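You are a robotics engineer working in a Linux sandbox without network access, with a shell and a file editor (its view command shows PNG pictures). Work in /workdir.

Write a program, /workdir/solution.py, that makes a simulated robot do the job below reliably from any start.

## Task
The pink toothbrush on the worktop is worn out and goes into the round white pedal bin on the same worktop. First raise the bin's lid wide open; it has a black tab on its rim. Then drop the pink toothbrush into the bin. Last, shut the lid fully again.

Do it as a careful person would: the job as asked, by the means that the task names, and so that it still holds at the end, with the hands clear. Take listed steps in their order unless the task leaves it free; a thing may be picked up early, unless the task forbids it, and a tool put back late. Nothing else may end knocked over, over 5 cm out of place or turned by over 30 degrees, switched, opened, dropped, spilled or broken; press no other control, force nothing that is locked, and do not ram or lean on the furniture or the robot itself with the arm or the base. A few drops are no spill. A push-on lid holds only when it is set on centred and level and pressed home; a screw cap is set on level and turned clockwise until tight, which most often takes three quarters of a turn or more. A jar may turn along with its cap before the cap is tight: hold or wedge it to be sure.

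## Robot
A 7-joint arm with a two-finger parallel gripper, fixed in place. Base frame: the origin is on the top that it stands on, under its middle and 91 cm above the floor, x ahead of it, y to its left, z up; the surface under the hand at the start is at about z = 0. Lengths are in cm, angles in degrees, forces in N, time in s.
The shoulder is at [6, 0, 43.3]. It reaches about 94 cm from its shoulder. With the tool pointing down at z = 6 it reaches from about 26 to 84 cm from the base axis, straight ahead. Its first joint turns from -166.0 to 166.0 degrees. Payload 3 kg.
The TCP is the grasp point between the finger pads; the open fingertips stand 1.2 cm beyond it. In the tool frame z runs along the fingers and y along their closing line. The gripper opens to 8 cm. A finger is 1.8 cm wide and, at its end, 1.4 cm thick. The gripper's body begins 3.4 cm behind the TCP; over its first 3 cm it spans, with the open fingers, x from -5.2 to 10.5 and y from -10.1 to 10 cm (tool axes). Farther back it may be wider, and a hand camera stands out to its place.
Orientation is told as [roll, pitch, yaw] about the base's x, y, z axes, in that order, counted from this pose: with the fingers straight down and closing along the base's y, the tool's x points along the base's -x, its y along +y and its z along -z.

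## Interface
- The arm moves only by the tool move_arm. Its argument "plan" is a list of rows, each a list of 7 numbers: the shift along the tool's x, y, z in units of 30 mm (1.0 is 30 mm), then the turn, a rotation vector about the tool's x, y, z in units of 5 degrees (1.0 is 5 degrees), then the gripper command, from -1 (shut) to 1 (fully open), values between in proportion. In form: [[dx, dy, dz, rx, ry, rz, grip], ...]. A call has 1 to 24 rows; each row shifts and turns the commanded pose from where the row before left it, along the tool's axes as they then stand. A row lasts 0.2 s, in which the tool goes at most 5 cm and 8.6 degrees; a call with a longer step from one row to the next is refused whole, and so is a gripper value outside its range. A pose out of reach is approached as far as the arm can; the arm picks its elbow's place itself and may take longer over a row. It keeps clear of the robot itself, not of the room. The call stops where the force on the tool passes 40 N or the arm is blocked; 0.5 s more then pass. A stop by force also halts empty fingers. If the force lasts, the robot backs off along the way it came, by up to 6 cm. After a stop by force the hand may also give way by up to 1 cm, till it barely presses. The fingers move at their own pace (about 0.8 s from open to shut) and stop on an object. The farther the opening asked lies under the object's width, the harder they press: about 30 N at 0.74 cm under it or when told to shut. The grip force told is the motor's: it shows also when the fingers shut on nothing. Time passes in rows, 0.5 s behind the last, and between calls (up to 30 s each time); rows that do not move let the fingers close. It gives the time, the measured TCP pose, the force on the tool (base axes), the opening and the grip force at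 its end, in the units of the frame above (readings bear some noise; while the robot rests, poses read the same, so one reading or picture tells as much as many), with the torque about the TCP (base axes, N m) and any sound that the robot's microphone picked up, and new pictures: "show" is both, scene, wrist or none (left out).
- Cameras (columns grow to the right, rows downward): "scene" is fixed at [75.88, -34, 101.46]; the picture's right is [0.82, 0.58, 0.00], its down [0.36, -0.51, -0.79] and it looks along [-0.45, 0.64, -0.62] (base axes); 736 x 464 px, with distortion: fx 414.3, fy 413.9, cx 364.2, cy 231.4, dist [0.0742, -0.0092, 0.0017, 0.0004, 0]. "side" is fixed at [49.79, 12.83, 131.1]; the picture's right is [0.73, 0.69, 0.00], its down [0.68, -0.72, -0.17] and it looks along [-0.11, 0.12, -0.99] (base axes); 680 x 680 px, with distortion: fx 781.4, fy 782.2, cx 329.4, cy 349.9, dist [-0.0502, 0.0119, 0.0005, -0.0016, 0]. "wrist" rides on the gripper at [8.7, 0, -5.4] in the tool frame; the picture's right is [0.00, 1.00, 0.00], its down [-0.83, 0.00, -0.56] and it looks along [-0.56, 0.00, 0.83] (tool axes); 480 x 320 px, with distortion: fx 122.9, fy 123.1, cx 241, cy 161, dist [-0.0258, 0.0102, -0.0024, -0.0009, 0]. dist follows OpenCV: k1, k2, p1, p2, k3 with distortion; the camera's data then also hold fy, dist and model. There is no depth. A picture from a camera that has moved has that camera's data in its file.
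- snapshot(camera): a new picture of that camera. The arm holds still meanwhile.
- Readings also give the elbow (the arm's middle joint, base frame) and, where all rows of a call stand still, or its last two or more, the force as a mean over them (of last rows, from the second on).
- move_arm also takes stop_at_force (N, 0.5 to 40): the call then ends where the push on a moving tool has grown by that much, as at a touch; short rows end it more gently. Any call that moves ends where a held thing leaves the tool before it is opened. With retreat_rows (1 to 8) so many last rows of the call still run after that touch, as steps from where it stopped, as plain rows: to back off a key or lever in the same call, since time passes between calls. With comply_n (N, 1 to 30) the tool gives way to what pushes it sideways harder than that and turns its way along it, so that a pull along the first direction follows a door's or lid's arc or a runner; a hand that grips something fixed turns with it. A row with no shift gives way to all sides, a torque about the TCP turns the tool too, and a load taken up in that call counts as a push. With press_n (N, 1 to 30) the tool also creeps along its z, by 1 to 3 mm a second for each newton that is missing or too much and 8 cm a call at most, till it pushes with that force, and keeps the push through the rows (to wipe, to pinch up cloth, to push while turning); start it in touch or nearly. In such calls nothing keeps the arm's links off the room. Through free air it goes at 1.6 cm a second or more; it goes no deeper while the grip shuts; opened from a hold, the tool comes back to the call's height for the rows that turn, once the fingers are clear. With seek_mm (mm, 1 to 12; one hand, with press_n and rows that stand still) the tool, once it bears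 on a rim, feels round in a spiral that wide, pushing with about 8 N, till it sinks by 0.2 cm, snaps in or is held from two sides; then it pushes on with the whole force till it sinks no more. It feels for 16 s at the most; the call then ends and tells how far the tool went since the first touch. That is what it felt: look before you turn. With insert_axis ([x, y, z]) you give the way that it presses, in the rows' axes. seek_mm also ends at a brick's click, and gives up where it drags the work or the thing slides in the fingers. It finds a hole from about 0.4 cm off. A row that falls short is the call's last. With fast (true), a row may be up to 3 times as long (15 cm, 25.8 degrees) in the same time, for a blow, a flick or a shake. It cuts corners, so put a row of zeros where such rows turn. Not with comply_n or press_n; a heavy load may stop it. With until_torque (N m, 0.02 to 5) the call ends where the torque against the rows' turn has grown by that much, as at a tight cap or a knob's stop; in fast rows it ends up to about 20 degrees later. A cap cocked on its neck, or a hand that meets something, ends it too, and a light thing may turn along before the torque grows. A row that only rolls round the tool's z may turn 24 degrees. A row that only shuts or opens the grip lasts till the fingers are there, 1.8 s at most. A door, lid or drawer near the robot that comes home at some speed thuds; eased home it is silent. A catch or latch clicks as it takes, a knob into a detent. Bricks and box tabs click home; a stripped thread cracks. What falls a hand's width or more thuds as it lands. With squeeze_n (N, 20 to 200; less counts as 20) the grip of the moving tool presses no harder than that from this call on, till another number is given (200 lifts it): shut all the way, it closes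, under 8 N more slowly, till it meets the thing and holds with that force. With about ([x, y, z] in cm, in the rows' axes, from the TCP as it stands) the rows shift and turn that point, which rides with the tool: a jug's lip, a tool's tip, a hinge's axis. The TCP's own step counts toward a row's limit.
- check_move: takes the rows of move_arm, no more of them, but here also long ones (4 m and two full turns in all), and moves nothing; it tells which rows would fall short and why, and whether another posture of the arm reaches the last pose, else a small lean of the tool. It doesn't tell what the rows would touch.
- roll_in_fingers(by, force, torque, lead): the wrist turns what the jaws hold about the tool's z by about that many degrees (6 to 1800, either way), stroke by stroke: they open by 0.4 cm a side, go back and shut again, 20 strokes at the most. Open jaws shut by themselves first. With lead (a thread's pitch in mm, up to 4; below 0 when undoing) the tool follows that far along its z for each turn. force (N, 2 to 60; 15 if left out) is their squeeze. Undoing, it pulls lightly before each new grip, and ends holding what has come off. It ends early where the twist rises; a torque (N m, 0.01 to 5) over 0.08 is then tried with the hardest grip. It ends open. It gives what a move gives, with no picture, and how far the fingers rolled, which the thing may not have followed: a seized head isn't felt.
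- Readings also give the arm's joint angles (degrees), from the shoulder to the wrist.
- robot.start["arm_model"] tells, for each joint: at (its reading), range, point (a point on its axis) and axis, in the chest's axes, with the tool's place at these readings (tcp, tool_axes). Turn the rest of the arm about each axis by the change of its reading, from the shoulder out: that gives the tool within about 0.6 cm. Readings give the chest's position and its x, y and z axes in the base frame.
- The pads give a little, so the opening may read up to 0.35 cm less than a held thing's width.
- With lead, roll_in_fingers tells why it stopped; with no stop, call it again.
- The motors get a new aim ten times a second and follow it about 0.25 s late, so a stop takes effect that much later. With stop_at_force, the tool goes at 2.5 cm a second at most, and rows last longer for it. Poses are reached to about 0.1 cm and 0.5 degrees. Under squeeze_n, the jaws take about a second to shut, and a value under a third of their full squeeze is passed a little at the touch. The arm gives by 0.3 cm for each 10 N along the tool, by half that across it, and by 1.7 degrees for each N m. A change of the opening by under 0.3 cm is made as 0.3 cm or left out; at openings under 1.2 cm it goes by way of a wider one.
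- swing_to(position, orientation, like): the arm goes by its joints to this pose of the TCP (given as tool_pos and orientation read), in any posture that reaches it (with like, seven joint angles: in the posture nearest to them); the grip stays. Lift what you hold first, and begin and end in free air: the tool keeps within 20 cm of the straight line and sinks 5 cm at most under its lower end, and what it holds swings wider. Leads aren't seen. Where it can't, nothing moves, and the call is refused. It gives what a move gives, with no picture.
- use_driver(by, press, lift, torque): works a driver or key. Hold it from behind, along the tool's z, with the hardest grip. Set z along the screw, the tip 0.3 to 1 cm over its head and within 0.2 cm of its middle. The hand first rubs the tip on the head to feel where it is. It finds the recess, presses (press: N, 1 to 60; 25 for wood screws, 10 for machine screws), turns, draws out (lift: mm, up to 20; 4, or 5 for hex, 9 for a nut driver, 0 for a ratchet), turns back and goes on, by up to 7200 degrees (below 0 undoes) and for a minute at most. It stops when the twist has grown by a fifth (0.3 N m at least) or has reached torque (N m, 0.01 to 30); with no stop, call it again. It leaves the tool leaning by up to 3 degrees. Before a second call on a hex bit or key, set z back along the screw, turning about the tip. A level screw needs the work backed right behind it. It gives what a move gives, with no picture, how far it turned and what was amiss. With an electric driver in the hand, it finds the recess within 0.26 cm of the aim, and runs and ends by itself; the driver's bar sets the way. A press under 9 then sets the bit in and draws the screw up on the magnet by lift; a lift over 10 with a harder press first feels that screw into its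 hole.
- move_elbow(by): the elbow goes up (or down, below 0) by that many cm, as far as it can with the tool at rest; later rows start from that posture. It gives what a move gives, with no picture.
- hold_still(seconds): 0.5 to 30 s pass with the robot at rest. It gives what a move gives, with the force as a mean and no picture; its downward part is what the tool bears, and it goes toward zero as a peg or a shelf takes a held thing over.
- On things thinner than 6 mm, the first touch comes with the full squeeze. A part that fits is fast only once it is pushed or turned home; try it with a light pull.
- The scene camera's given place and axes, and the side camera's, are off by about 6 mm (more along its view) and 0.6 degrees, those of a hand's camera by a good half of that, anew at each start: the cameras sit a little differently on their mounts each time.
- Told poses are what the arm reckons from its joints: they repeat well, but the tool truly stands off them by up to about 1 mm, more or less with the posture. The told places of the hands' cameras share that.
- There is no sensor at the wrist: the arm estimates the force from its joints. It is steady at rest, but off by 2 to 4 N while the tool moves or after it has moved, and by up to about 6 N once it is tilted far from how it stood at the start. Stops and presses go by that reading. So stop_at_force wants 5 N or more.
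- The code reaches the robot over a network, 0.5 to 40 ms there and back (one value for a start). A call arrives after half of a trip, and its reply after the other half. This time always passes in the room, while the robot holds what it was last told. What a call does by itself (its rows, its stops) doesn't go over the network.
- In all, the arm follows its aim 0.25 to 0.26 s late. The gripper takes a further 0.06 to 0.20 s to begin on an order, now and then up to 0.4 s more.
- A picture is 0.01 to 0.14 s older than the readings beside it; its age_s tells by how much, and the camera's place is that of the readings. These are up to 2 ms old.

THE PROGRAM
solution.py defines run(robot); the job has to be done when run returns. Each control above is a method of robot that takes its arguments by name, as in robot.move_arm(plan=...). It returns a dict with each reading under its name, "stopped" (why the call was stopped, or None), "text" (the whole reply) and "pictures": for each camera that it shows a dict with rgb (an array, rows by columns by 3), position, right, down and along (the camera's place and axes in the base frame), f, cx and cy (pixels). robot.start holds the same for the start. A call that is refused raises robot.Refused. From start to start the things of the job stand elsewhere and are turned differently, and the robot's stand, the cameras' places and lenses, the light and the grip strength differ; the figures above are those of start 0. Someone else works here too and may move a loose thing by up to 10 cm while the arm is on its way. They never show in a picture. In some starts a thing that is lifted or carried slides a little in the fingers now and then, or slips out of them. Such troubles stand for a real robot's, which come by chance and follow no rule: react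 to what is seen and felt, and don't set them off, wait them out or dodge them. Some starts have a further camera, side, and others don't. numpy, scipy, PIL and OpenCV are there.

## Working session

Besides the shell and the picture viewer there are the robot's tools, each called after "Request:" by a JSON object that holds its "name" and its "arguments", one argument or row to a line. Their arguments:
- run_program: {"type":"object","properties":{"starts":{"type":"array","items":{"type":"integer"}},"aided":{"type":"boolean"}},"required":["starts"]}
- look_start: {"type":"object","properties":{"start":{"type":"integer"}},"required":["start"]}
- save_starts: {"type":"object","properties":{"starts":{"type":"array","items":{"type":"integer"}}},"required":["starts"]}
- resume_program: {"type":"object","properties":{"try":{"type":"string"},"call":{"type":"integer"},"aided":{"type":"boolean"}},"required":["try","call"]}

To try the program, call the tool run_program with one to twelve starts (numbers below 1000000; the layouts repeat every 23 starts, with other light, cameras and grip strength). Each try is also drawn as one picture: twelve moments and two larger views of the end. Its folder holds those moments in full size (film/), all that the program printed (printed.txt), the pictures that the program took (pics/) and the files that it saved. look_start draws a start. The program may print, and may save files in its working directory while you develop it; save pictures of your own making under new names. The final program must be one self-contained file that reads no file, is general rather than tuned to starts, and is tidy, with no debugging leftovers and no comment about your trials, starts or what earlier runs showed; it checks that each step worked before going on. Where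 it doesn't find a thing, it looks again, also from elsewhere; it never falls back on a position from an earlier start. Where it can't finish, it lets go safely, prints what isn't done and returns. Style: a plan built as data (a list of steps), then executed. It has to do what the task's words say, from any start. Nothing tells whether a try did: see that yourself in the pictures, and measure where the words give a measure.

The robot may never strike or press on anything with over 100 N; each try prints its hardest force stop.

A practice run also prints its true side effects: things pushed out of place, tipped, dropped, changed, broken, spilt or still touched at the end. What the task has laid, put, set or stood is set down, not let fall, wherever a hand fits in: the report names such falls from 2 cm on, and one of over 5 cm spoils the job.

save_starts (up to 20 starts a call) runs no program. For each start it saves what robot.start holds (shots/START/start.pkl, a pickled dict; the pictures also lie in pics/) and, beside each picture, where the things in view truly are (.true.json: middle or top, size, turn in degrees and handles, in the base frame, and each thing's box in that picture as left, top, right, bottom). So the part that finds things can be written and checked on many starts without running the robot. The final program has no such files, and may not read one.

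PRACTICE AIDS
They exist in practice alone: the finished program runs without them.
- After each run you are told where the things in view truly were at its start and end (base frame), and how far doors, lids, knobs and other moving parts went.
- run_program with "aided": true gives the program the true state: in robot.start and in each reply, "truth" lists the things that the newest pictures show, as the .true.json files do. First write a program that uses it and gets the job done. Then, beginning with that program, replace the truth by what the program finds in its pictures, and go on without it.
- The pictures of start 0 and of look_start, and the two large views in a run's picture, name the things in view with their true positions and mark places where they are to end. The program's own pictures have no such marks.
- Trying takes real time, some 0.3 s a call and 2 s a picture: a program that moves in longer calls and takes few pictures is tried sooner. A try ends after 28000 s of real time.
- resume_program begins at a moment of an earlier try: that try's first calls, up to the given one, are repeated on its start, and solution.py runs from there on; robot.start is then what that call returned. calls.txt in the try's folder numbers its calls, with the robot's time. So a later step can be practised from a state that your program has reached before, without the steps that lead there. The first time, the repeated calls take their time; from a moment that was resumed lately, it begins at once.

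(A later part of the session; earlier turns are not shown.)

```bash
cd /workdir; cat src/p7_job.py; cat dbg.py; cat calls.py
```

```text
# ---------------------------------------------------------------- the job

# Places to look from and to look at: along the worktop from the bin, back from its front edge, and up.
VIEWPOINTS = (((-16, 18, 62), (-12, 25, 0)), ((-20, -2, 45), (-28, 25, 0)),
              ((-22, 40, 62), (-20, 45, 0)), ((8, 12, 62), (0, 30, 0)))
WIDE_OPEN, FULLY_SHUT = 80.0, 2.0
HELD_WIDTHS = (0.7, 1.8)


def alike(brush, other, distance, angle):
    """Whether two toothbrushes lie in much the same place, whichever way their heads point."""
    return (length(brush.grip - other.grip) < distance
            and abs(heading(brush.yaw) @ heading(other.yaw)) > np.cos(np.radians(angle)))


class Job:
    """The robot, and what it has learnt of its surroundings so far."""

    def __init__(self, robot):
        self.robot, self.arm = robot, Arm(robot)
        self.fixed_cameras = [name for name in robot.start["pictures"] if name != "wrist"]
        self.camera_errors = dict.fromkeys(robot.start["pictures"], np.zeros(3))
        self.survey_readings = [robot.start]
        self.world = None
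        self.bin_views = []
        self.sightings = []
        self.dropped_in = False

    def view_of(self, reading, camera):
        error = self.camera_errors[camera]
        return View(reading["pictures"][camera], reading, pose_of(reading)[1] @ error if camera == "wrist" else error)

    def snapshot(self, camera):
        return {**self.arm.reading, **self.robot.snapshot(camera=camera)}

    def look(self, camera="wrist"):
        return self.view_of(self.snapshot(camera), camera)

    def go_to(self, task):
        """Brings the hand to where a task begins; gives the task's motion from there."""
        for _ in range(4):
            way, motion = plan_task(self.world, task, self.arm.joints, self.arm.width)
            if self.arm.travel(way):
                return motion
        raise Trouble("the arm does not take the planned postures")

    def refitted(self, task, motion):
        motion = adjust(self.world, task, self.arm.joints, motion.genes)
        if motion.slack < LEAST_SLACK - 0.1:
            raise Trouble("the planned motion no longer fits")
        return motion

    def go_to_look(self, eye, target):
        self.go_to(looking_task(self.world, target, eye, self.arm.width))

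    def go_to_viewpoint(self, number):
        top = self.world.top
        zero = [self.world.bin.centre @ top.axes[0], top.front, 0]
        self.go_to_look(*np.add(zero, VIEWPOINTS[number % len(VIEWPOINTS)]) @ top.axes)

    def track_bin(self):
        """Takes a hand picture and fits the bin to it, with the earlier ones as long as it has not moved."""
        view, known = self.look(), self.world.bin
        if self.bin_views:
            views = self.bin_views[-2:] + [view]
            bin_ = fit_bin(views, known, (0.7, 0.7, 3, 2 if known.lid else 0))
            if likeness([view], bin_) > 0.45:
                self.bin_views, self.world.bin = views, bin_
                return view
        views = [view] + [self.look(camera) for camera in self.fixed_cameras]
        bin_ = moved_bin(views, known)
        if bin_ is None:
            raise Trouble("the bin is not to be seen")
        self.bin_views, self.world.bin = [view], bin_
        return view

    def spot_brush(self, camera="wrist"):
        """Looks for the toothbrush; earlier sightings are kept as long as it lies where it lay."""
        sighting = sight_brush(self.look(camera), self.world)
        if sighting:
            self.sightings = [old for old in self.sightings if alike(old.brush, sighting.brush, 2.5, 15)] + [sighting]
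        return sighting

    def known_brush(self):
        """The toothbrush where it was last seen, and how sure all sightings make the side of its head."""
        brush = self.sightings[-1].brush
        head = sum(seen.head * min(seen.distance / 25, 1) ** 2 * heading(seen.brush.yaw) @ heading(brush.yaw)
                   for seen in self.sightings)
        return brush._replace(yaw=brush.yaw if head >= 0 else brush.yaw + 180), abs(head)


def first_look(job, attempt):
    """Finds the bin and the worktop roughly, before the arm goes anywhere."""
    if attempt:
        position, rotation = pose_of(job.arm.reading)
        job.arm.glide([Stop(position, rotation @ turned([0, 0, (60, -120, -60)[attempt - 1]]), FULL_OPENING, 0)], 3)
        job.survey_readings.append(job.snapshot("wrist"))
    job.camera_errors["wrist"] = hand_camera_error(job.survey_readings)
    views = [job.view_of(reading, camera) for reading in job.survey_readings for camera in reading["pictures"]]
    bin_ = find_bin(views) or find_bin([job.view_of(job.robot.start, "scene")])
    if bin_ is None:
        raise Trouble("the bin is not to be seen")
    clearness, top = find_worktop(views, bin_)
    if clearness < 20:
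        raise Trouble("the worktop's edges are not to be seen")
    job.world = World(replace(top, front=top.front - 3), bin_)


def survey(job, attempt):
    """Measures the bin, the worktop and the things on it from above."""
    job.go_to_viewpoint(attempt)
    job.survey_readings.append(job.snapshot("wrist"))
    job.camera_errors["wrist"] = hand_camera_error(job.survey_readings)
    hand_views = [job.view_of(reading, "wrist") for reading in job.survey_readings]
    bin_ = find_bin(hand_views)
    if bin_ is None:
        raise Trouble("the bin is not to be seen")
    for camera in job.fixed_cameras:
        job.camera_errors[camera] = fixed_camera_error(View(job.robot.start["pictures"][camera], job.robot.start), bin_)
    views = hand_views[::-1] + [job.view_of(job.robot.start, camera) for camera in job.fixed_cameras]
    bin_ = fit_bin(hand_views, with_best_yaw(views, bin_), (0.5, 0.5, 2, 0))
    clearness, top = find_worktop(views, bin_)
    if clearness < 45 or likeness(hand_views, bin_) < 0.5:
        raise Trouble("the bin and the worktop do not show clearly")
    job.world, job.bin_views = World(top, bin_), hand_views
    job.world.clutter = find_clutter(views, job.world)
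    job.sightings = list(filter(None, [sight_brush(views[0], job.world)]))


def raise_lid(job, attempt):
    arm, final = job.arm, widest_opening(job.world)
    if attempt:
        job.go_to_viewpoint(attempt - 1)
        job.track_bin()
    if job.world.bin.lid < WIDE_OPEN:
        arm.set_opening(0)
        motion = job.go_to(opening_task(job.world.bin, final))
        job.track_bin()
        stops = job.refitted(opening_task(job.world.bin, final), motion).stops
        job.bin_views = []
        with arm.way_out(stops[:-1]):
            arm.glide(stops[:4], 1.0, stop_at_force=15)
            arm.glide(stops[4:-2], 1.5)
            arm.glide(stops[-2:-1], 0.6, stop_at_force=20)
        job.world.bin = replace(job.world.bin, lid=final - 1)
        arm.glide(stops[-1:])
        job.track_bin()
    if job.world.bin.lid < WIDE_OPEN:
        raise Trouble("the lid did not stay wide open")


def find_toothbrush(job):
    """The toothbrush on the worktop, sought from ever other places till its head is plain; or None."""
    seen = False
    for number in range(-1, len(VIEWPOINTS)):
        with suppress(NoRoom):
            if number >= 0:
                job.go_to_viewpoint(number)
            seen = any([job.spot_brush(camera) for camera in (*job.fixed_cameras, "wrist")])
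            if seen and job.known_brush()[1] < 0.06:
                grip = job.known_brush()[0].grip
                job.go_to_look(grip + 32 * UP + 6 * grip / length(grip), grip)
                job.spot_brush()
        if seen:
            return job.known_brush()[0]
    return None


def closed_in_on(job, make_task, brush, standoffs):
    """Comes down over the toothbrush, looking at it again at each stand-off; gives the stops to go on with."""
    motion = job.go_to(make_task(job.world, brush))
    with job.arm.way_out(motion.stops[:standoffs[-1] + 1]):
        for standoff in standoffs:
            job.arm.glide([motion.stops[standoff]])
            if not job.spot_brush():
                raise Trouble("the toothbrush is gone from its place")
            before, brush = brush, job.known_brush()[0]
            if not alike(before, brush, 2.5, 12) or heading(before.yaw) @ heading(brush.yaw) < 0:
                raise Trouble("the toothbrush lies otherwise than it did")
            motion = job.refitted(make_task(job.world, brush), motion)
    return motion.stops


def draw_out(job, brush):
    """Slides the toothbrush out of a place that is too tight to grip it in."""
    arm = job.arm
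    arm.set_opening(PICK_OPENING)
    stops = closed_in_on(job, raking_task, brush, (0,))
    job.sightings = []
    try:
        arm.glide(stops[1:2], 1.0, stop_at_force=12)
        arm.glide(stops[2:3], 0.2, stop_at_force=10)
        arm.glide(stops[3:6], 0.5, stop_at_force=25)
    finally:
        raised = stops[1]._replace(position=pose_of(arm.reading)[0] * [1, 1, 0] + stops[1].position * UP)
        arm.glide([raised, backed_off(raised, 6.0)])


def take_to_bin(job, brush):
    arm = job.arm
    arm.set_opening(PICK_OPENING)
    stops = closed_in_on(job, binning_task, brush, (0, 2))
    with arm.way_out(stops[:4]):
        arm.glide([stops[2], backed_off(stops[3], 0.55)], 0.6, stop_at_force=12)
        with suppress(Trouble):
            arm.glide(stops[3:4], 0.07, stop_at_force=15)
        arm.set_opening(0)
        if not HELD_WIDTHS[0] < arm.width < HELD_WIDTHS[1]:
            arm.set_opening(PICK_OPENING)
            raise Trouble("the fingers did not get the toothbrush by its grip")
    job.sightings = []
    try:
        arm.glide(stops[4:7], 1.2)
        arm.glide(stops[7:-1], 1.7)
        planned = job.world.bin
        job.track_bin()
        if length(job.world.bin.centre - planned.centre) > 2 or job.world.bin.lid < WIDE_OPEN - 5:
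            raise Trouble("the bin no longer stands open where it stood")
        arm.glide(stops[-1:], 1.0)
    except Trouble:
        if arm.width > HELD_WIDTHS[0] / 3:
            arm.back_through(stops[3:])
            arm.set_opening(PICK_OPENING)
        arm.call("hold_still", seconds=1.5)
        if pose_of(arm.reading)[0][2] < stops[0].position[2]:
            arm.back_through(stops[:4])
        raise
    arm.set_opening(PICK_OPENING)
    job.dropped_in = True
    arm.call("hold_still", seconds=1.0)
    arm.glide(stops[-2:-1], 2.0)


def seen_in_bin(job):
    bin_ = job.world.bin
    job.go_to_look(bin_.centre + 60 * UP + 4 * bin_.axes[0], bin_.centre + 25 * UP)
    return lies_in_bin(job.track_bin(), job.world.bin)


def bin_toothbrush(job, attempt):
    if attempt:
        job.track_bin()
    brush = find_toothbrush(job)
    if brush is None:
        if job.dropped_in or seen_in_bin(job):
            return
        raise Hopeless("the toothbrush is neither on the worktop nor in the bin")
    job.dropped_in = False
    if job.world.bin.lid < WIDE_OPEN - 5:
        raise_lid(job, 0)
    try:
        take_to_bin(job, brush)
    except NoRoom:
        draw_out(job, brush)
        raise
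    if not seen_in_bin(job):
        raise Trouble("the toothbrush is not to be seen in the bin")


def shut_lid(job, attempt):
    arm = job.arm
    if attempt:
        job.go_to_viewpoint(attempt - 1)
        job.track_bin()
    if job.world.bin.lid > 40:
        motion = job.go_to(closing_task(job.world.bin))
        job.track_bin()
        stops = job.refitted(closing_task(job.world.bin), motion).stops
        arm.set_opening(stops[0].width)
        job.bin_views = []
        with arm.way_out(stops[:-3]):
            arm.glide(stops[:3], 1.0, stop_at_force=15)
            arm.glide(stops[3:9], 1.2)
            arm.glide(stops[9:12], 1.5)
        job.world.bin = replace(job.world.bin, lid=0.0)
        with suppress(Trouble):
            arm.glide(stops[12:13], 0.5, stop_at_force=15)
            arm.glide(stops[13:14], 0.12, stop_at_force=15)
        arm.glide(stops[14:])
        job.track_bin()
    if job.world.bin.lid > FULLY_SHUT:
        raise Trouble("the lid is not fully shut")


def stand_clear(job, attempt):
    job.go_to_viewpoint(attempt)


# Each step acts, checks its own outcome and raises Trouble if that is not as it should be.
Step = namedtuple("Step", "name action attempts")
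PLAN = [
    Step("find the bin and the worktop", first_look, 4),
    Step("survey the worktop", survey, 4),
    Step("raise the lid wide open", raise_lid, 5),
    Step("drop the toothbrush into the bin", bin_toothbrush, 14),
    Step("shut the lid", shut_lid, 5),
    Step("take the hand clear", stand_clear, 3),
]


def carry_out(job, step):
    for attempt in range(step.attempts):
        try:
            step.action(job, attempt)
            return True
        except Trouble as trouble:
            print(f"{step.name}: {trouble}")
            if isinstance(trouble, Hopeless):
                break
    return False


def run(robot):
    job = Job(robot)
    for number, step in enumerate(PLAN):
        if not carry_out(job, step):
            with suppress(Trouble):
                job.arm.set_opening(max(job.arm.width, PICK_OPENING))
                if job.world:
                    stand_clear(job, 0)
            print("Not done:", "; ".join(left.name for left in PLAN[number:]))
            return
    print("Done: the toothbrush is in the bin and the lid is shut.")


import pickle,time,builtins,traceback
_run=run
def run(robot):
    out=open('out.txt','w');T0=time.time();G=globals()
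    def log(*a): out.write('%4.0f '%(time.time()-T0)+' '.join(map(str,a))+'\n');out.flush()
    G['print']=lambda *a:(log('PRINT',*a),builtins.print(*a))
    np.set_printoptions(precision=1,suppress=True,linewidth=200)
    SHOTS=[];J=[];CALLS=[]
    def wrap(owner,name,after):
        f=G[name] if owner is None else getattr(owner,name)
        def g(*a,**k):
            t=time.time()
            try: r=f(*a,**k)
            except Trouble as e:
                if name in('plan_task','call'): log(name,'RAISED',e,'%.0fs'%(time.time()-t),*[J[0].arm.reading[k] for k in('clock','tool_pos','orientation','gripper_width','contact_force')])
                raise
            after(r,*a,**k);return r
        G.__setitem__(name,g) if owner is None else setattr(owner,name,g)
    fb=lambda b:'None' if b is None else '(%.1f %.1f %.1f %.1f)'%astuple(b)
    wrap(Job,'__init__',lambda r,j,*a:J.append(j))
    def snap(r,j,cam):
        SHOTS.append(dict(cam=cam,reading=r,error=j.camera_errors[cam],world=j.world and (astuple(j.world.top),astuple(j.world.bin),[tuple(c) for c in j.world.clutter])))
    wrap(Job,'snapshot',snap)
    wrap(None,'plan_task',lambda r,w,task,*a:log('plan',task.route.__qualname__.split('_task')[0],'way %.2f slack %.2f cost %.2f'%(r[0].slack,r[1].slack,r[1].cost),r[1].joints[0].round(),r[1].genes[7:].round()))
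    wrap(Job,'refitted',lambda r,*a:log('  refit slack %.2f cost %.2f'%(r.slack,r.cost)))
    wrap(Arm,'travel',lambda r,arm,way:r or log('  TRAVEL OFF'))
    wrap(Job,'track_bin',lambda r,j:log('track',len(SHOTS)-1,fb(j.world.bin),'like %.2f'%likeness([r],j.world.bin),len(j.bin_views)))
    wrap(None,'find_bin',lambda r,v:log('find_bin',fb(r)))
    wrap(None,'find_worktop',lambda r,*a:log('top %.0f'%r[0],np.array(astuple(r[1]))))
    wrap(None,'find_clutter',lambda r,*a:log('clutter',[np.r_[c.middle[:2],c.height].round().tolist() for c in r],J[0].camera_errors))
    wrap(None,'sight_brush',lambda r,*a:log('  sight',len(SHOTS)-1,r and (r.brush.grip[:2],'%.0f pink %.2f head %.3f d %.0f'%(r.brush.yaw%360,*r[1:]))))
    wrap(None,'lies_in_bin',lambda r,*a:log('inbin',r))
    wrap(None,'widest_opening',lambda r,*a:log('final',r))
    def called(_,arm,c,**k):
        r=arm.reading;w=J[0].world;CALLS.append(dict(c=c,k=k,r={a:b for a,b in r.items() if a!='pictures'},world=w and (astuple(w.top),astuple(w.bin))));h=[x for x in r['text'].split('\n') if 'heard' in x]
        if h or length(np.array(r['contact_force']))>9 or (len(k.get('plan',[]))==1 and not any(k['plan'][0][:6])): log('     #%d'%(len(CALLS)+len(SHOTS)),h,r['contact_force'],'w',r['gripper_width'],r['tool_pos'],'t',r['clock'])
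    wrap(Arm,'call',called)
    try: _run(robot)
    except Exception: log(traceback.format_exc());raise
    finally:
        log('clock',J[0].arm.reading['clock']);pickle.dump(SHOTS,open('shots.pkl','wb'));pickle.dump(CALLS,open('calls.pkl','wb'))
from dev import *
np.set_printoptions(precision=2,suppress=True,linewidth=220)
C=pickle.load(open(f'runs/{sys.argv[1]}/calls.pkl','rb'))
for c in C:
    r=c['r']
    if float(sys.argv[2])<=r['clock']<=float(sys.argv[3]):
        p,R=pose_of(r);low=p[2]-abs(R[2])@[.9,r['gripper_width']/2+1.4,1.2]
        print(r['clock'],len(c['k'].get('plan',[])),{k:v for k,v in c['k'].items() if k!='plan'},r['tool_pos'],r['orientation'],'low %.2f'%low,'F',r['contact_force'],'w',r['gripper_width'],r['joint angles'],r['stopped'] or '')
```

```bash
cd /workdir; python calls.py 032_start260 85 130 | cut -c1-260; echo; for s in 259 251 252; do grep -n "RAISED\|PRINT" runs/032_start$s/out.txt | cut -c1-330; done; ls runs/032_start260
```

```text
86.0 4 {} [0.33, -26.9, 9.32] [3.8, -21.9, 0.1] low 7.68 F [-0.5, -0.7, -0.9] w 3.6 [-149.4, 25.2, 36.7, 164.6, 25.5, 8.2, -140.2] 
86.8 1 {} [2.66, -26.68, 9.67] [2.3, -24.5, 5.0] low 8.09 F [-0.7, 0.2, 0.0] w 3.6 [-150.8, 25.7, 41.0, 165.4, 29.0, 9.0, -145.5] 
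87.5 1 {} [2.68, -26.66, 9.78] [2.7, -24.2, 5.2] low 8.18 F [0.7, 0.9, 0.5] w 3.6 [-149.7, 25.0, 40.4, 165.4, 28.6, 9.6, -144.9] 
89.6 5 {} [5.8, -26.02, 3.71] [-2.4, -24.4, 14.2] low 2.12 F [0.3, -0.7, 0.1] w 3.6 [-144.0, 43.9, 34.3, 162.1, 23.1, -7.0, -151.3] 
92.4 8 {'stop_at_force': 12} [6.93, -25.85, 1.86] [-0.4, -24.3, 8.2] low 0.38 F [-1.8, -0.4, -0.8] w 3.6 [-142.4, 49.8, 33.6, 160.4, 24.5, -11.8, -147.6] 
94.5 8 {'stop_at_force': 15} [7.03, -25.89, 1.5] [-0.3, -24.3, 8.2] low 0.02 F [-1.5, -0.9, 3.5] w 3.59 [-142.0, 50.6, 33.2, 159.9, 24.3, -12.1, -147.5] 
98.1 10 {} [3.34, -26.32, 9.54] [-0.3, -24.6, 8.0] low 8.06 F [-0.4, 0.2, -3.4] w 1.41 [-155.4, 28.2, 43.9, 167.2, 23.1, 4.9, -144.1] 
105.3 4 {} [-5.24, -29.85, 10.79] [-1.1, -17.1, 4.2] low 9.34 F [0.5, -0.5, -0.8] w 1.41 [-151.1, 21.9, 33.3, 161.1, 19.1, 9.3, -142.0] 
106.6 4 {} [-15.2, -31.67, 13.67] [-1.6, -8.2, 0.2] low 12.30 F [0.6, 0.7, -1.4] w 1.41 [-144.5, 16.5, 18.5, 155.1, 10.5, 13.0, -137.0] 
107.9 4 {} [-25.18, -31.39, 18.56] [-2.1, 1.3, -4.3] low 17.26 F [0.3, 0.7, 0.4] w 1.41 [-139.7, 11.7, 4.4, 149.7, -1.8, 16.2, -129.5] 
109.2 4 {} [-34.73, -28.86, 25.27] [-2.0, 12.1, -10.0] low 23.84 F [1.1, 0.8, -1.4] w 1.41 [-136.6, 6.9, -8.1, 143.7, -18.1, 20.4, -118.4] 
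110.5 4 {} [-43.28, -23.74, 33.54] [-3.7, 23.8, -17.2] low 31.96 F [1.2, 0.1, 0.1] w 1.41 [-137.6, 1.6, -16.5, 138.0, -33.4, 23.7, -108.7] 
112.0 5 {} [-50.0, -16.24, 43.15] [-6.2, 35.0, -27.3] low 41.47 F [2.0, 1.0, -1.5] w 1.41 [-140.0, -3.7, -22.2, 131.4, -45.6, 29.3, -101.1] 
113.3 4 {} [-44.63, -23.31, 35.24] [3.4, 37.3, -8.1] low 33.64 F [1.0, 0.2, 0.6] w 1.41 [-135.2, 1.0, -19.2, 136.5, -63.3, 25.2, -90.3] 
114.8 4 {} [-36.82, -28.62, 27.56] [10.4, 35.1, 11.4] low 25.77 F [1.4, 1.4, 1.2] w 1.41 [-129.4, 5.7, -17.2, 141.4, -80.0, 21.1, -80.5] 
116.1 4 {} [-27.19, -31.31, 20.72] [12.8, 29.6, 29.2] low 18.85 F [1.4, 1.3, -0.5] w 1.41 [-128.0, 10.1, -10.8, 146.0, -97.3, 17.0, -70.4] 
117.4 4 {} [-16.32, -30.81, 14.85] [11.4, 22.6, 45.9] low 13.03 F [0.4, -1.6, -1.3] w 1.41 [-123.3, 14.8, -6.7, 150.2, -118.9, 13.2, -55.6] 
118.8 4 {} [-5.89, -27.12, 11.13] [6.1, 13.8, 60.0] low 9.54 F [0.5, 0.3, -1.8] w 1.41 [-125.4, 19.0, 4.1, 154.7, -137.5, 10.3, -43.9] 
120.1 4 {} [2.91, -20.74, 9.32] [-1.2, 5.9, 74.7] low 7.99 F [0.6, 1.4, -1.9] w 1.41 [-131.2, 23.7, 16.8, 160.5, -153.8, 10.0, -37.0] 
121.5 4 {} [6.56, -20.86, 10.8] [-6.2, 1.6, 70.6] low 9.36 F [1.0, -0.5, -2.3] w 1.41 [-132.1, 23.1, 21.4, 160.3, -150.1, 3.8, -32.9] 
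122.8 4 {} [9.94, -21.07, 12.7] [-11.5, -2.0, 66.8] low 11.07 F [1.3, 1.1, -3.1] w 1.41 [-137.9, 22.9, 30.0, 160.5, -148.5, -0.8, -27.8] 
124.1 4 {} [13.35, -21.35, 14.71] [-15.7, -6.9, 62.9] low 12.89 F [0.0, -0.8, -2.0] w 1.41 [-141.3, 22.8, 36.4, 160.6, -143.8, -5.6, -24.7] 
125.4 4 {} [16.48, -21.42, 17.21] [-19.8, -12.1, 60.4] low 15.22 F [-0.7, 0.4, -2.5] w 1.41 [-145.5, 22.6, 42.9, 160.9, -138.9, -10.9, -23.3] 
126.7 4 {} [19.29, -21.54, 19.77] [-23.5, -17.3, 58.6] low 17.65 F [0.8, 0.1, -2.1] w 1.41 [-149.0, 22.3, 48.6, 161.4, -133.6, -15.8, -22.4] 
128.0 4 {} [22.05, -21.55, 22.65] [-27.0, -23.3, 57.1] low 20.43 F [-0.5, -0.9, -3.0] w 1.41 [-151.2, 21.6, 53.6, 161.8, -128.0, -21.5, -21.0] 
129.0 1 {} [22.06, -21.55, 22.66] [-27.0, -23.3, 56.6] low 19.99 F [0.3, -0.5, -2.0] w 3.61 [-152.0, 21.7, 54.1, 162.1, -127.5, -21.2, -21.4] 

18: 287 plan_task RAISED there is no room for the hand 98s 84.5 [46.24, 20.88, 61.55] [77.5, -20.3, -47.8] 3.61 [-1.9, 0.4, 2.7]
23: 316 call RAISED a move was stopped (stopped in row 12: the force on the tool passed its limit at 40 N (the readings are from after the stop); the commanded pose is now the measured one) 1s 134.9 [14.66, -20.52, 1.78] [-2.4, 33.0, -105.5] 3.61 [-0.6, 1.2, 0.9]
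24: 317 PRINT drop the toothbrush into the bin: a move was stopped (stopped in row 12: the force on the tool passed its limit at 40 N (the readings are from after the stop); the commanded pose is now the measured one)
30: 393 plan_task RAISED there is no room for the hand 50s 142.1 [13.99, -23.77, 8.93] [-1.8, 33.1, -105.6] 3.61 [-1.2, 0.8, 0.5]
35: 412 PRINT drop the toothbrush into the bin: there is no room for the hand
56: 507 call RAISED a move was stopped (stopped in row 21: the force on the tool changed by as much as was asked; the commanded pose now lies on the row's line, as far along as the tool got) 2s 313.0 [29.45, 22.79, 35.69] [45.3, -7.1, -54.8] 5.09 [-2.5, -0.6, 1.7]
59: 523 PRINT Done: the toothbrush is in the bin and the lid is shut.
23: 195 call RAISED a move was stopped (stopped in row 1: the force on the tool passed its limit at 40 N (the readings are from after the stop); the commanded pose is now the measured one) 1s 94.4 [-2.4, -23.93, 1.48] [0.0, 19.4, -134.0] 1.41 [0.6, 1.7, 0.6]
24: 196 PRINT drop the toothbrush into the bin: a move was stopped (stopped in row 1: the force on the tool passed its limit at 40 N (the readings are from after the stop); the commanded pose is now the measured one)
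32: 255 PRINT drop the toothbrush into the bin: the toothbrush lies otherwise than it did
44: 310 call RAISED a move was stopped (stopped in row 8: the held thing left the tool; the commanded pose is now the measured one) 1s 147.7 [-3.94, -28.09, 8.7] [-0.2, 17.5, -126.3] 0.0 [0.4, 0.4, 1.5]
45: 311 PRINT drop the toothbrush into the bin: a move was stopped (stopped in row 8: the held thing left the tool; the commanded pose is now the measured one)
57: 355 call RAISED a move was stopped (stopped in row 5: the held thing left the tool; the commanded pose is now the measured one) 1s 179.9 [-4.91, -28.3, 6.36] [-0.3, 16.9, -124.5] 0.0 [0.3, 0.5, -0.6]
58: 356 PRINT drop the toothbrush into the bin: a move was stopped (stopped in row 5: the held thing left the tool; the commanded pose is now the measured one)
81: 435 PRINT Done: the toothbrush is in the bin and the lid is shut.
23: 201 call RAISED a move was stopped (stopped in row 1: the force on the tool passed its limit at 40 N (the readings are from after the stop); the commanded pose is now the measured one) 0s 101.5 [17.81, -20.83, 1.52] [-0.5, 21.0, 2.3] 1.36 [0.5, 1.8, 0.6]
24: 203 PRINT drop the toothbrush into the bin: a move was stopped (stopped in row 1: the force on the tool passed its limit at 40 N (the readings are from after the stop); the commanded pose is now the measured one)
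47: 333 PRINT Done: the toothbrush is in the bin and the lid is shut.
calls.pkl
calls.txt
film
film.png
out.txt
pics
printed.txt
shots.pkl
solution.py
```

```bash
cd /workdir; cat t_rise.py t_slip.py t_synv.py t_moved.py t_rake.py; cat dev.py
```

```text
from dev import *
rows=[]
for run in sorted(glob.glob('runs/0[1-9]*')):
    if not os.path.exists(run+'/calls.pkl') or int(run[5:8])<int(sys.argv[1]) or '018_start122' in run: continue
    C=pickle.load(open(run+'/calls.pkl','rb'))
    for n,c in enumerate(C):
        r=c['r']
        if len(c['k'].get('plan',[]))==1 and c['k']['plan'][0][6]==-1 and r['tool_pos'][2]<3 and C[n-1]['r']['gripper_width']>3:
            a=C[n-1]['r'];p,R=pose_of(a);low=p[2]-abs(R[2])@[.9,a['gripper_width']/2+1.4,1.2]
            rows.append((np.degrees(np.arcsin(R[2,0])),np.degrees(np.arcsin(R[2,1])),low,a['contact_force'][2],r['tool_pos'][2]-p[2],r['contact_force'][2],r['gripper_width'],run[5:]))
A=np.array([r[:7] for r in rows])
for lo,hi in((-30,-19),(-19,-10),(-10,10),(10,19),(19,30)):
    print('tilt',lo,hi)
    print('   ',' | '.join('%.0f,%.0f l%.2f F%.0f r%.2f F%.0f w%.2f'%r[:7] for r in sorted(rows,key=lambda r:r[2]) if lo<=r[0]<hi))
from dev import *
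import re
rows=[]
for run in sorted(glob.glob('runs/0[1-9]*')):
    if not os.path.exists(run+'/calls.pkl') or int(run[5:8])<int(sys.argv[1]): continue
    C=pickle.load(open(run+'/calls.pkl','rb'));txt=open(run+'/out.txt').read().split('\n')
    for n,l in enumerate(txt):
        m=re.search(r'#\d+ \[.*\] w (\S+) \[(.*?)\] t (\S+)',l)
        if not m or not .7<float(m[1])<1.8 or float(m[2].split(',')[2])>3: continue
        c=[c for c in C if c['r']['clock']==float(m[3])][0];p,R=pose_of(c['r'])
        pl=[x for x in txt[:n] if 'plan binning' in x][-1];g=re.findall(r'\[(.*?)\]',pl)[1].split()
        sg=re.search(r'array\(\[(.*?)\]\), .(\d+)',[x for x in txt[:n] if 'sight' in x and 'array' in x][-1]);grip=np.array([*map(float,sg[1].split(',')),0]);d=heading(float(sg[2]))
        nxt=txt[n+1];s=re.search(r'held thing.*measured one\) \S+ \S+ \[(.*?)\]',nxt)
        tip=p+.6*R[:,2]
        rows.append((np.degrees(np.arcsin(R[:,2]@d)),run[5:],int(run.split('start')[1])%23,(tip-grip)@d,float(m[1]),p[2],c['r']['gripper_force'],np.degrees(np.arcsin(R[2,1])),s and float(s[1].split(',')[2])))
for r in sorted(rows): print('pitch %5.1f %s L%d hold %.1f w %.2f z %.2f F %.0f roll %.1f slip %s'%r)
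from t_syn import *
def draw(w,br,name,z=3.2):
    im=np.full((330,330,3),255,np.uint8);A=w.top.axes
    P=lambda p:(int((p@A[0]+25)*z),int(330-(p@A[1]-w.top.front+20)*z))
    g=(np.mgrid[:330,:330][::-1]).astype(float);al=g[0]/z-25;ba=(330-g[1])/z-20+w.top.front
    pts=al[...,None]*A[0]+ba[...,None]*A[1];im[w.top.inside(pts)>0]=235;im[ba>w.top.wall]=120
    for h,c in((2,(150,150,255)),(9,(90,90,90))):
        x,y,zz=(pts+h*UP).reshape(-1,3).T.copy();im[(np.minimum(w.low_gap(x,y,zz),w.bin_gap(x,y,zz,0))<0).reshape(330,330)]=c
    a,b=along_brush(br,np.array([-6,13.]));cv2.line(im,P(a),P(b),(0,150,0),2);cv2.circle(im,P(br.grip),5,(255,0,255),-1);cv2.circle(im,P(np.array([6,0,0.])),4,(255,255,255),-1)
    cv2.putText(im,name,(3,15),0,.5,(0,0,255),1);return im
if __name__=='__main__':
    ims=[draw(*layout(int(k)),k) for k in sys.argv[1:]]
    while len(ims)%5: ims.append(ims[0]*0)
    cv2.imwrite('/tmp/v.png',np.vstack([np.hstack(ims[i:i+5]) for i in range(0,len(ims),5)]))
from dev import *
W={}
for run in sorted(glob.glob('runs/01[78]*')):
    S=pickle.load(open(run+'/shots.pkl','rb'));L=int(run.split('start')[1])%23
    s=S[5];t,b,c=s['world'];W[L]=(World(Worktop(*t),Bin(*b),[Thing(*x) for x in c]),np.array(s['reading']['joint angles']))
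def case(L,k):
    w,q=W[L];br=tbrush(lib.load(L)[1]);rng=np.random.default_rng(L*100+k)
    while True:
        b=Brush(br.grip+rng.uniform(5,10)*heading(rng.uniform(0,360)),br.yaw+rng.uniform(-8,8))
        P=along_brush(b,np.linspace(-6,13,12));x,y,z=P.T.copy()
        if min(w.low_gap(x,y,z).min(),w.bin_gap(x,y,z,90).min())>1.5 and w.top.inside(P).min()>1 and w.top.holds(P).all(): return w,q,b
if __name__=='__main__':
  for k in range(int(sys.argv[2]),int(sys.argv[3])):
    for L in range(int(sys.argv[1]),23,2):
        w,q,b=case(L,k);t=time.time()
        try: way,m=plan_task(w,binning_task(w,b),q,3.6);r=f'ok {way.slack:.2f} {m.slack:.2f} {m.cost:.1f}'
        except NoRoom:
            try: way,m=plan_task(w,raking_task(w,b),q,3.6);r=f'DRAG {m.slack:.2f} {m.cost:.1f} {m.genes[7:].round()}'
            except NoRoom: r='NONE'
        print(L,k,b.grip[:2],round(b.yaw),r,'%.0fs'%(time.time()-t),flush=True)
from t_moved import *
C=[(14,1),(20,1),(2,2),(16,2),(6,3),(22,3),(0,4),(20,4),(7,0),(7,1),(17,1),(19,1),(21,1),(7,2),(17,3),(7,4)]
for L,k in C[int(sys.argv[1])::2]:
    w,q,b=case(L,k);out=f'{L} {k} {b.grip[:2]} {b.yaw:.0f}:';t=time.time()
    for n in range(3):
        try: way,m=plan_task(w,raking_task(w,b),q,3.6)
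        except NoRoom: out+=' NONE';break
        R=m.stops[2].rotation;pull=m.stops[5].position-m.stops[2].position;q=m.joints[-1]
        out+=f' rake {m.slack:.2f}/{m.cost:.1f} {m.genes[7:].round()} skew {R[:,1]@heading(b.yaw+90):.2f} roll {R[2,1]:.2f} pitch {R[2,0]:.2f}'
        b=Brush(b.grip+pull*(1-.8/length(pull)),b.yaw)
        try: way,m=plan_task(w,binning_task(w,b),q,3.6);out+=f' -> ok {m.slack:.2f}/{m.cost:.1f}';break
        except NoRoom: out+=' -> again'
    print(out,'%.0fs'%(time.time()-t),flush=True)
import os
os.environ['OMP_NUM_THREADS']=os.environ['OPENBLAS_NUM_THREADS']='1'
import sys,time,pickle,json,glob,build,lib
exec(compile(build.text(),'sol','exec'))
np.set_printoptions(precision=1,suppress=True,linewidth=200)
WN={0:90,6:90,21:90,2:0,7:0,8:0,20:0,22:0,10:135}
WD=[21.6,15,16.2,15.3,18.4,15,14.7,22.4,13.3,15,31,24,16.7,16.3,13.9,27,18.7,15.5,19.6,18.7,20.2,17.8,14.5]
def true_world(i):
    s,T=lib.load(i);b=T['pedal bin'];L=i%23
    bn=Bin(b['centre'][0],b['centre'][1],b['yaw']-90.)
    a=WN.get(L,45);w=bn.centre@heading(a)+WD[L];w=round((w-29.7)/5)*5+29.7
    top=Worktop(a,1,w-62,bn.centre@heading(a-90)+14)
    return s,T,World(top,bn)
def tb(T):
    b=T['pedal bin'];return Bin(b['centre'][0],b['centre'][1],b['yaw']-90.,T['pedal bin lid']['now'])
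def berr(b,t):
    d=np.array(astuple(b))-astuple(t);d[2]=(d[2]+180)%360-180;return d
def tbrush(T):
    t=T['toothbrush'];h=np.array(t['handles'][0]);d=np.array(t['centre'])-h;return Brush(h+.3*d/length(d),np.degrees(np.arctan2(d[1],d[0])))
def hand_view(pic,reading,e):
    return View(dict(pic,position=pic['position']+pose_of(reading)[1]@e),reading)
def start_views(s,cams=('wrist','scene')):
    e=camera_error(View(s['pictures']['wrist'],s),s)
    return [hand_view(s['pictures'][c],s,e) if c=='wrist' else View(s['pictures'][c],s) for c in cams],e
RUNS=[f'012_start{i}' for i in (1,2,3,5,6,8,13,17,20,22)]+[f'015_start{i}' for i in (9,10,13,14,20)]+['011_start19']
def overlay(v,b=None,z=2,gain=1.2):
    im=cv2.resize(np.clip(v.rgb[:,:,::-1]*gain,0,255).astype(np.uint8),None,fx=z,fy=z,interpolation=cv2.INTER_CUBIC)
    if b is not None:
        for d,c in zip(bin_outline(v,b)[::-1],((0,255,0),(0,0,255))):
            cv2.drawContours(im,cv2.findContours((cv2.resize(d.astype(np.float32),None,fx=z,fy=z)>.5).astype(np.uint8),1,1)[0],-1,c,1)
    return im
def logs(run):
    s,T=lib.load(int(run.split('start')[1]));V,e=start_views(s);L=pickle.load(open(f'runs/{run}/log.pkl','rb'))
    return s,T,V,[(x['tag'],hand_view(x['pics']['wrist'],x['reading'],e),x['truth'],x) for x in L if 'wrist' in x['pics']]
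def camera_error(v,s): return hand_camera_error([s])
```

```bash
cd /workdir; tail -n +81 runs/032_start260/out.txt | cut -c1-220
```

```text
 564      #125 [] [-0.6, 1.1, -1.4] w 3.61 [19.45, -20.43, 25.78] t 312.5
 571 plan_task RAISED there is no room for the hand 7s 312.5 [19.45, -20.43, 25.78] [-0.8, 13.2, 140.4] 3.61 [-0.6, 1.1, -1.4]
 571 PRINT drop the toothbrush into the bin: there is no room for the hand
 574 track 39 (17.2 -46.0 201.9 90.0) like 0.68 3
 575   sight 40 None
 576   sight 41 (array([ 23. , -22.8]), '40 pink 0.28 head 0.018 d 130')
 576   sight 42 (array([ 23.4, -22.4]), '222 pink 0.27 head 0.150 d 33')
 577      #130 [] [-0.7, 1.1, -1.6] w 3.61 [19.45, -20.43, 25.78] t 321.6
 595 plan_task RAISED there is no room for the hand 19s 321.6 [19.45, -20.43, 25.78] [-0.8, 13.2, 140.4] 3.61 [-0.7, 1.1, -1.6]
 600      #131 [] [-0.8, 1.2, -1.7] w 3.61 [19.45, -20.43, 25.78] t 340.8
 608 plan_task RAISED there is no room for the hand 7s 340.8 [19.45, -20.43, 25.78] [-0.8, 13.2, 140.4] 3.61 [-0.8, 1.2, -1.7]
 608 PRINT drop the toothbrush into the bin: there is no room for the hand
 611 track 43 (17.2 -46.0 202.3 90.4) like 0.67 3
 612   sight 44 None
 612   sight 45 (array([ 23. , -22.8]), '40 pink 0.28 head 0.010 d 130')
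 613   sight 46 (array([ 23.3, -22.4]), '222 pink 0.27 head 0.145 d 33')
 613      #136 [] [-0.9, 1.0, -1.5] w 3.61 [19.45, -20.43, 25.78] t 349.7
 633 plan_task RAISED there is no room for the hand 19s 349.7 [19.45, -20.43, 25.78] [-0.8, 13.2, 140.4] 3.61 [-0.9, 1.0, -1.5]
 638      #137 [] [-0.7, 1.0, -1.6] w 3.61 [19.45, -20.43, 25.78] t 369.7
 643 plan_task RAISED there is no room for the hand 5s 369.7 [19.45, -20.43, 25.78] [-0.8, 13.2, 140.4] 3.61 [-0.7, 1.0, -1.6]
 643 PRINT drop the toothbrush into the bin: there is no room for the hand
 646 track 47 (17.2 -46.0 202.0 90.2) like 0.68 3
 647   sight 48 None
 647   sight 49 (array([ 23. , -22.8]), '40 pink 0.28 head 0.018 d 130')
 648   sight 50 (array([ 23.4, -22.4]), '222 pink 0.28 head 0.147 d 33')
 648      #142 [] [-0.6, 1.0, -1.6] w 3.61 [19.45, -20.43, 25.78] t 376.9
 667 plan_task RAISED there is no room for the hand 19s 376.9 [19.45, -20.43, 25.78] [-0.8, 13.2, 140.4] 3.61 [-0.6, 1.0, -1.6]
 672      #143 [] [-0.4, 1.1, -1.6] w 3.61 [19.45, -20.43, 25.78] t 396.0
 680 plan_task RAISED there is no room for the hand 8s 396.0 [19.45, -20.43, 25.78] [-0.8, 13.2, 140.4] 3.61 [-0.4, 1.1, -1.6]
 680 PRINT drop the toothbrush into the bin: there is no room for the hand
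 683 track 51 (17.2 -46.0 202.0 90.2) like 0.67 3
 684   sight 52 None
 685   sight 53 (array([ 23. , -22.8]), '40 pink 0.29 head 0.010 d 130')
 686   sight 54 (array([ 23.3, -22.5]), '222 pink 0.27 head 0.149 d 33')
 686      #148 [] [-0.4, 1.2, -1.6] w 3.61 [19.45, -20.43, 25.78] t 405.7
 704 plan_task RAISED there is no room for the hand 18s 405.7 [19.45, -20.43, 25.78] [-0.8, 13.2, 140.4] 3.61 [-0.4, 1.2, -1.6]
 709      #149 [] [-0.7, 0.9, -1.4] w 3.61 [19.45, -20.43, 25.78] t 424.5
 717 plan_task RAISED there is no room for the hand 8s 424.5 [19.45, -20.43, 25.78] [-0.8, 13.2, 140.4] 3.61 [-0.7, 0.9, -1.4]
 717 PRINT drop the toothbrush into the bin: there is no room for the hand
 720 track 55 (17.2 -46.0 202.0 90.5) like 0.68 3
 721   sight 56 None
 722   sight 57 (array([ 23. , -22.8]), '40 pink 0.28 head 0.018 d 130')
 723   sight 58 (array([ 23.3, -22.4]), '222 pink 0.27 head 0.142 d 33')
 723      #154 [] [-0.5, 1.1, -1.4] w 3.61 [19.45, -20.43, 25.78] t 434.0
 741 plan_task RAISED there is no room for the hand 18s 434.0 [19.45, -20.43, 25.78] [-0.8, 13.2, 140.4] 3.61 [-0.5, 1.1, -1.4]
 748      #155 [] [-0.8, 0.9, -1.4] w 3.61 [19.45, -20.43, 25.78] t 453.2
 751 plan raking way -0.15 slack -0.02 cost 6.19 [  19.  -69. -120.  160. -124.   55.   94.] [47. 23. 23.]
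 765   sight 59 (array([ 23.1, -22.6]), '222 pink 0.32 head 0.086 d 14')
 765   refit slack 0.00 cost 6.36
 770 PRINT drop the toothbrush into the bin: there is no room for the hand
 771 track 60 (17.2 -46.1 203.5 91.4) like 0.67 3
 772   sight 61 None
 774   sight 62 None
 774   sight 63 (array([ 20.9, -22.4]), '205 pink 0.32 head 0.120 d 16')
 776 plan looking way 0.44 slack 0.69 cost 0.40 [  26.  -15. -125.  157. -152.  -21. -100.] []
 789   sight 64 (array([ 21. , -22.3]), '205 pink 0.30 head 0.105 d 29')
 789      #203 [] [-0.3, -0.3, -2.1] w 3.61 [14.64, -22.96, 21.18] t 520.5
 806 plan_task RAISED there is no room for the hand 17s 520.5 [14.64, -22.96, 21.18] [-11.6, 19.5, 150.5] 3.61 [-0.3, -0.3, -2.1]
 812      #204 [] [-0.4, -0.2, -2.2] w 3.61 [14.64, -22.96, 21.18] t 538.4
 819 plan raking way 0.90 slack 0.00 cost 2.82 [  38.  -35. -141.  162. -148.   15. -100.] [38. 19. 12.]
 827   sight 65 (array([ 20.9, -22.4]), '205 pink 0.33 head 0.086 d 17')
 827   refit slack 0.13 cost 2.84
 831 PRINT drop the toothbrush into the bin: there is no room for the hand
 837 track 68 (16.9 -46.1 203.6 89.9) like 0.16 1
 839   sight 69 None
 840   sight 70 (array([ 21., -26.]), '22 pink 0.32 head 0.014 d 130')
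 841   sight 71 (array([ 21.3, -25.7]), '202 pink 0.32 head 0.242 d 17')
 841      #226 [] [1.2, -1.1, -3.1] w 3.61 [14.4, -25.32, 9.5] t 574.5
 858 plan_task RAISED there is no room for the hand 17s 574.5 [14.4, -25.32, 9.5] [-4.4, 13.2, 139.2] 3.61 [1.2, -1.1, -3.1]
 863      #227 [] [1.1, -1.2, -3.1] w 3.61 [14.4, -25.32, 9.5] t 592.1
 867 plan raking way -0.04 slack -0.09 cost 4.65 [  23.  -49. -129.  159. -139.   29.   91.] [39. 20. 23.]
 871   TRAVEL OFF
 875 plan raking way -0.02 slack -0.12 cost 4.85 [  25.  -48. -129.  159. -140.   29.   92.] [40. 19. 18.]
 883   TRAVEL OFF
 886 plan raking way -0.06 slack -0.08 cost 4.68 [  24.  -49. -129.  159. -139.   29.   90.] [38. 20. 22.]
 893   sight 72 (array([ 21.2, -25.7]), '201 pink 0.32 head 0.123 d 16')
 893   refit slack -0.30 cost 8.28
 897 PRINT drop the toothbrush into the bin: there is no room for the hand
 897      #265 [] [0.6, -0.6, -1.7] w 3.61 [11.35, -25.91, 9.62] t 659.0
 898 plan looking way 0.96 slack 0.95 cost 0.08 [ -6. -67. -52. 119. -43. 119.  13.] []
 905 PRINT Not done: drop the toothbrush into the bin; shut the lid; take the hand clear
 905 clock 679.6
```

View /workdir/runs/032_start260/film.png

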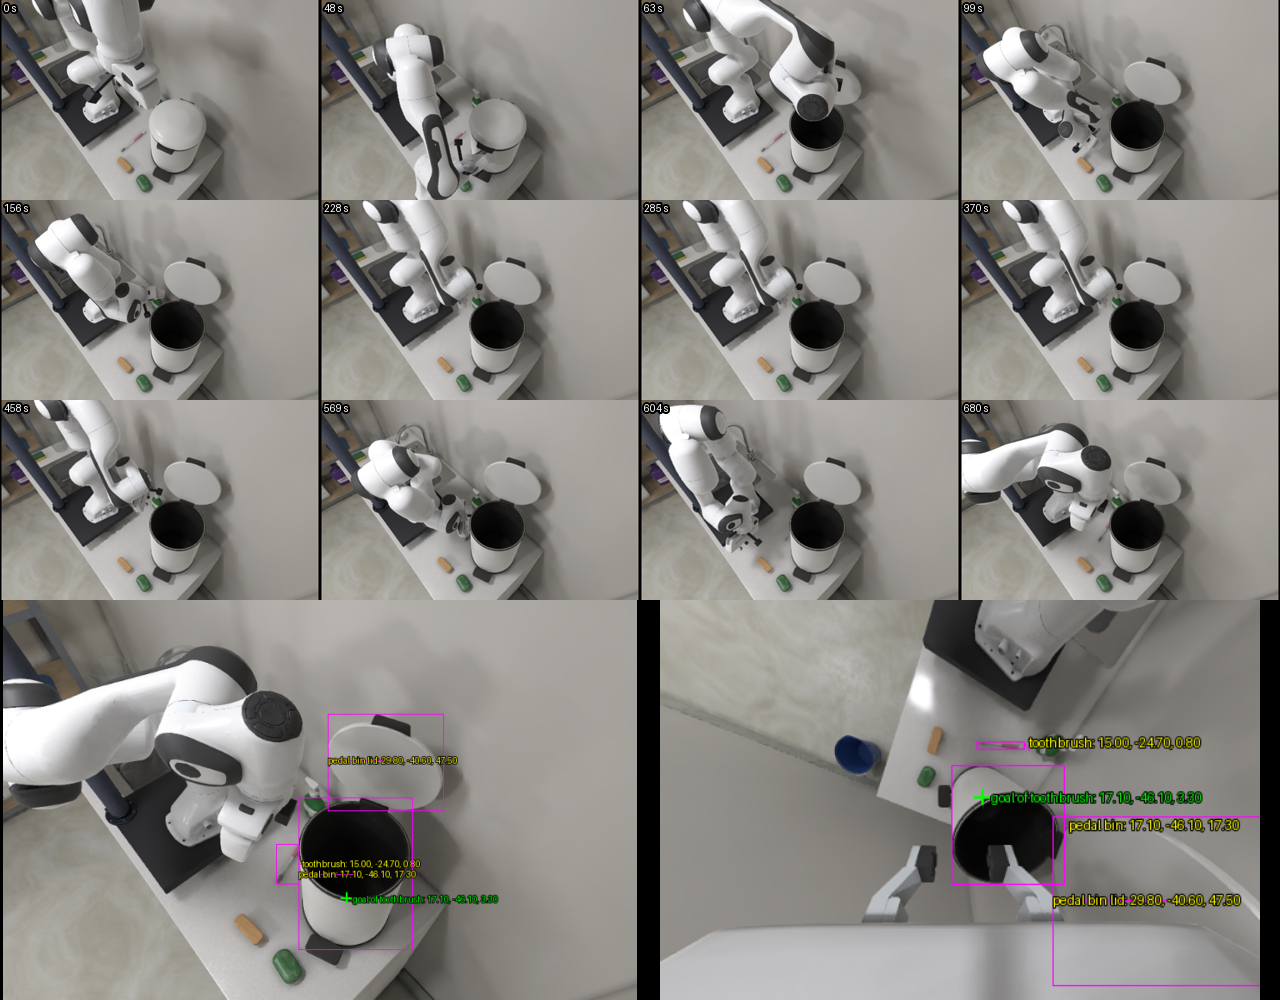

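```bash
cd /workdir; python t_rise.py 17 | fold -w 220; cp -r src /tmp/src_032
```

```text
tilt -30 -19
    -24,-2 l0.03 F0 r0.03 F2 w1.37 | -24,3 l0.05 F-0 r0.08 F2 w1.33
tilt -19 -10
    -17,-0 l0.05 F0 r-0.01 F0 w1.44 | -17,0 l0.06 F-0 r0.00 F-0 w1.40 | -16,-2 l0.09 F2 r0.00 F2 w1.30 | -18,1 l0.09 F1 r-0.01 F0 w1.40 | -11,1 l0.13 F2 r-0.01 F2 w1.41
tilt -10 10
    -9,-2 l-0.01 F3 r-0.03 F2 w1.44 | 9,0 l0.02 F2 r0.00 F2 w1.40 | 0,0 l0.03 F1 r0.01 F2 w1.44 | 6,1 l0.06 F0 r-0.01 F0 w1.37 | 4,-0 l0.07 F1 r0.01 F1 w1.44 | 4,-0 l0.07 F2 r0.01 F1 w1.41 | 3,0 l0.07 F-0 r0.00 F0 w1.41 
| -9,2 l0.08 F2 r-0.01 F2 w1.40 | 3,0 l0.08 F-1 r-0.01 F-2 w1.40 | 7,-0 l0.08 F2 r0.00 F2 w1.43 | 4,0 l0.08 F1 r0.02 F1 w1.41 | 4,-0 l0.08 F1 r0.00 F0 w1.41 | 1,1 l0.09 F1 r-0.02 F1 w1.41 | 3,0 l0.09 F1 r-0.01 F-0 w1.39 
| 3,0 l0.11 F2 r0.00 F2 w1.40 | 5,2 l0.12 F1 r-0.01 F1 w1.34 | 8,0 l0.12 F2 r-0.01 F1 w1.43 | 6,1 l0.13 F1 r-0.05 F0 w1.42 | 6,1 l0.13 F1 r-0.01 F1 w1.37 | 4,2 l0.48 F0 r-0.43 F-1 w1.41
tilt 10 19
    17,-0 l-0.08 F3 r0.00 F3 w1.43 | 17,-0 l-0.01 F3 r-0.01 F2 w1.43 | 12,2 l0.01 F5 r-0.03 F3 w1.44 | 15,-1 l0.01 F1 r0.00 F0 w1.40 | 15,2 l0.02 F1 r0.00 F0 w1.34 | 16,0 l0.02 F2 r0.00 F2 w1.43 | 18,-0 l0.02 F8 r0.00 F9
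 w1.43 | 19,0 l0.03 F3 r0.00 F4 w1.40 | 17,0 l0.04 F1 r-0.01 F1 w1.42 | 16,0 l0.05 F-1 r0.00 F-1 w1.39 | 14,2 l0.06 F0 r0.00 F1 w1.41 | 15,1 l0.07 F1 r0.00 F1 w1.41 | 11,0 l0.07 F-1 r0.00 F-0 w1.42 | 13,3 l0.08 F2 r0.00 
F3 w1.40 | 18,0 l0.08 F1 r-0.01 F1 w1.42 | 13,2 l0.09 F-1 r-0.01 F-0 w1.30 | 11,-0 l0.10 F0 r-0.01 F0 w1.36 | 11,-1 l0.10 F-1 r-0.01 F-1 w1.41 | 10,-1 l0.10 F-2 r-0.01 F-2 w1.40 | 14,-1 l0.11 F0 r0.01 F0 w1.37 | 14,-0 l0
.12 F1 r0.01 F1 w1.39 | 10,0 l0.12 F-0 r0.00 F-1 w1.41 | 15,1 l0.13 F0 r-0.01 F0 w1.34 | 18,0 l0.13 F-0 r-0.05 F0 w1.39 | 15,2 l0.13 F2 r-0.01 F2 w1.43 | 10,-0 l0.14 F0 r-0.09 F0 w1.41
tilt 19 30
    24,-2 l0.01 F-0 r-0.01 F-1 w1.37 | 22,1 l0.01 F4 r-0.02 F1 w1.36 | 23,1 l0.02 F3 r-0.01 F-1 w1.39 | 20,0 l0.02 F2 r-0.01 F2 w1.42 | 25,-2 l0.02 F0 r0.02 F1 w1.34 | 24,1 l0.02 F2 r-0.01 F2 w1.40 | 24,-2 l0.03 F3 r0.23
 F4 w1.32 | 23,1 l0.03 F1 r-0.01 F1 w1.38 | 24,0 l0.03 F2 r0.10 F3 w1.30 | 24,-2 l0.03 F1 r0.02 F1 w1.35 | 25,2 l0.04 F3 r-0.04 F3 w1.35 | 19,-0 l0.04 F2 r0.02 F6 w1.44 | 20,0 l0.04 F-1 r-0.01 F-1 w1.40 | 21,0 l0.04 F-2 
r-0.01 F-2 w1.43 | 21,1 l0.04 F4 r-0.04 F3 w1.32 | 21,1 l0.05 F1 r-0.01 F1 w1.44 | 21,1 l0.05 F-0 r-0.04 F-1 w1.38 | 23,0 l0.05 F-1 r-0.01 F-1 w1.40 | 19,0 l0.05 F1 r-0.01 F-0 w1.42 | 22,1 l0.05 F0 r0.24 F10 w1.26 | 20,0
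 l0.05 F0 r-0.01 F0 w1.41 | 25,-2 l0.05 F1 r0.02 F2 w1.32 | 24,0 l0.05 F1 r0.00 F0 w1.40 | 24,0 l0.05 F2 r0.00 F3 w1.43 | 24,1 l0.06 F-0 r-0.01 F-0 w1.40 | 20,1 l0.06 F1 r-0.02 F1 w1.39 | 23,-2 l0.06 F2 r-0.02 F2 w1.40 |
 25,-2 l0.07 F1 r0.05 F2 w1.33 | 22,2 l0.07 F-1 r-0.01 F-1 w1.41 | 23,-0 l0.07 F0 r0.01 F1 w1.36 | 26,2 l0.07 F0 r0.01 F1 w1.38 | 24,1 l0.08 F0 r-0.01 F0 w1.34 | 22,0 l0.09 F-1 r0.00 F-1 w1.36 | 21,-0 l0.09 F-1 r0.00 F-0
 w1.38 | 21,-0 l0.10 F2 r0.28 F10 w1.25 | 23,1 l0.10 F-1 r-0.01 F-1 w1.43 | 22,1 l0.10 F-0 r0.21 F6 w1.26 | 24,0 l0.12 F0 r0.00 F1 w1.38 | 24,1 l0.12 F1 r0.05 F3 w1.30 | 19,0 l0.12 F0 r0.00 F0 w1.39 | 22,2 l0.13 F1 r-0.0
6 F1 w1.42 | 24,0 l0.14 F0 r0.00 F0 w1.39 | 24,-1 l0.14 F2 r0.00 F2 w1.36 | 23,1 l0.14 F3 r-0.12 F2 w1.40 | 24,-2 l0.14 F-1 r0.00 F-1 w1.32 | 24,1 l0.21 F1 r0.03 F4 w1.26
```

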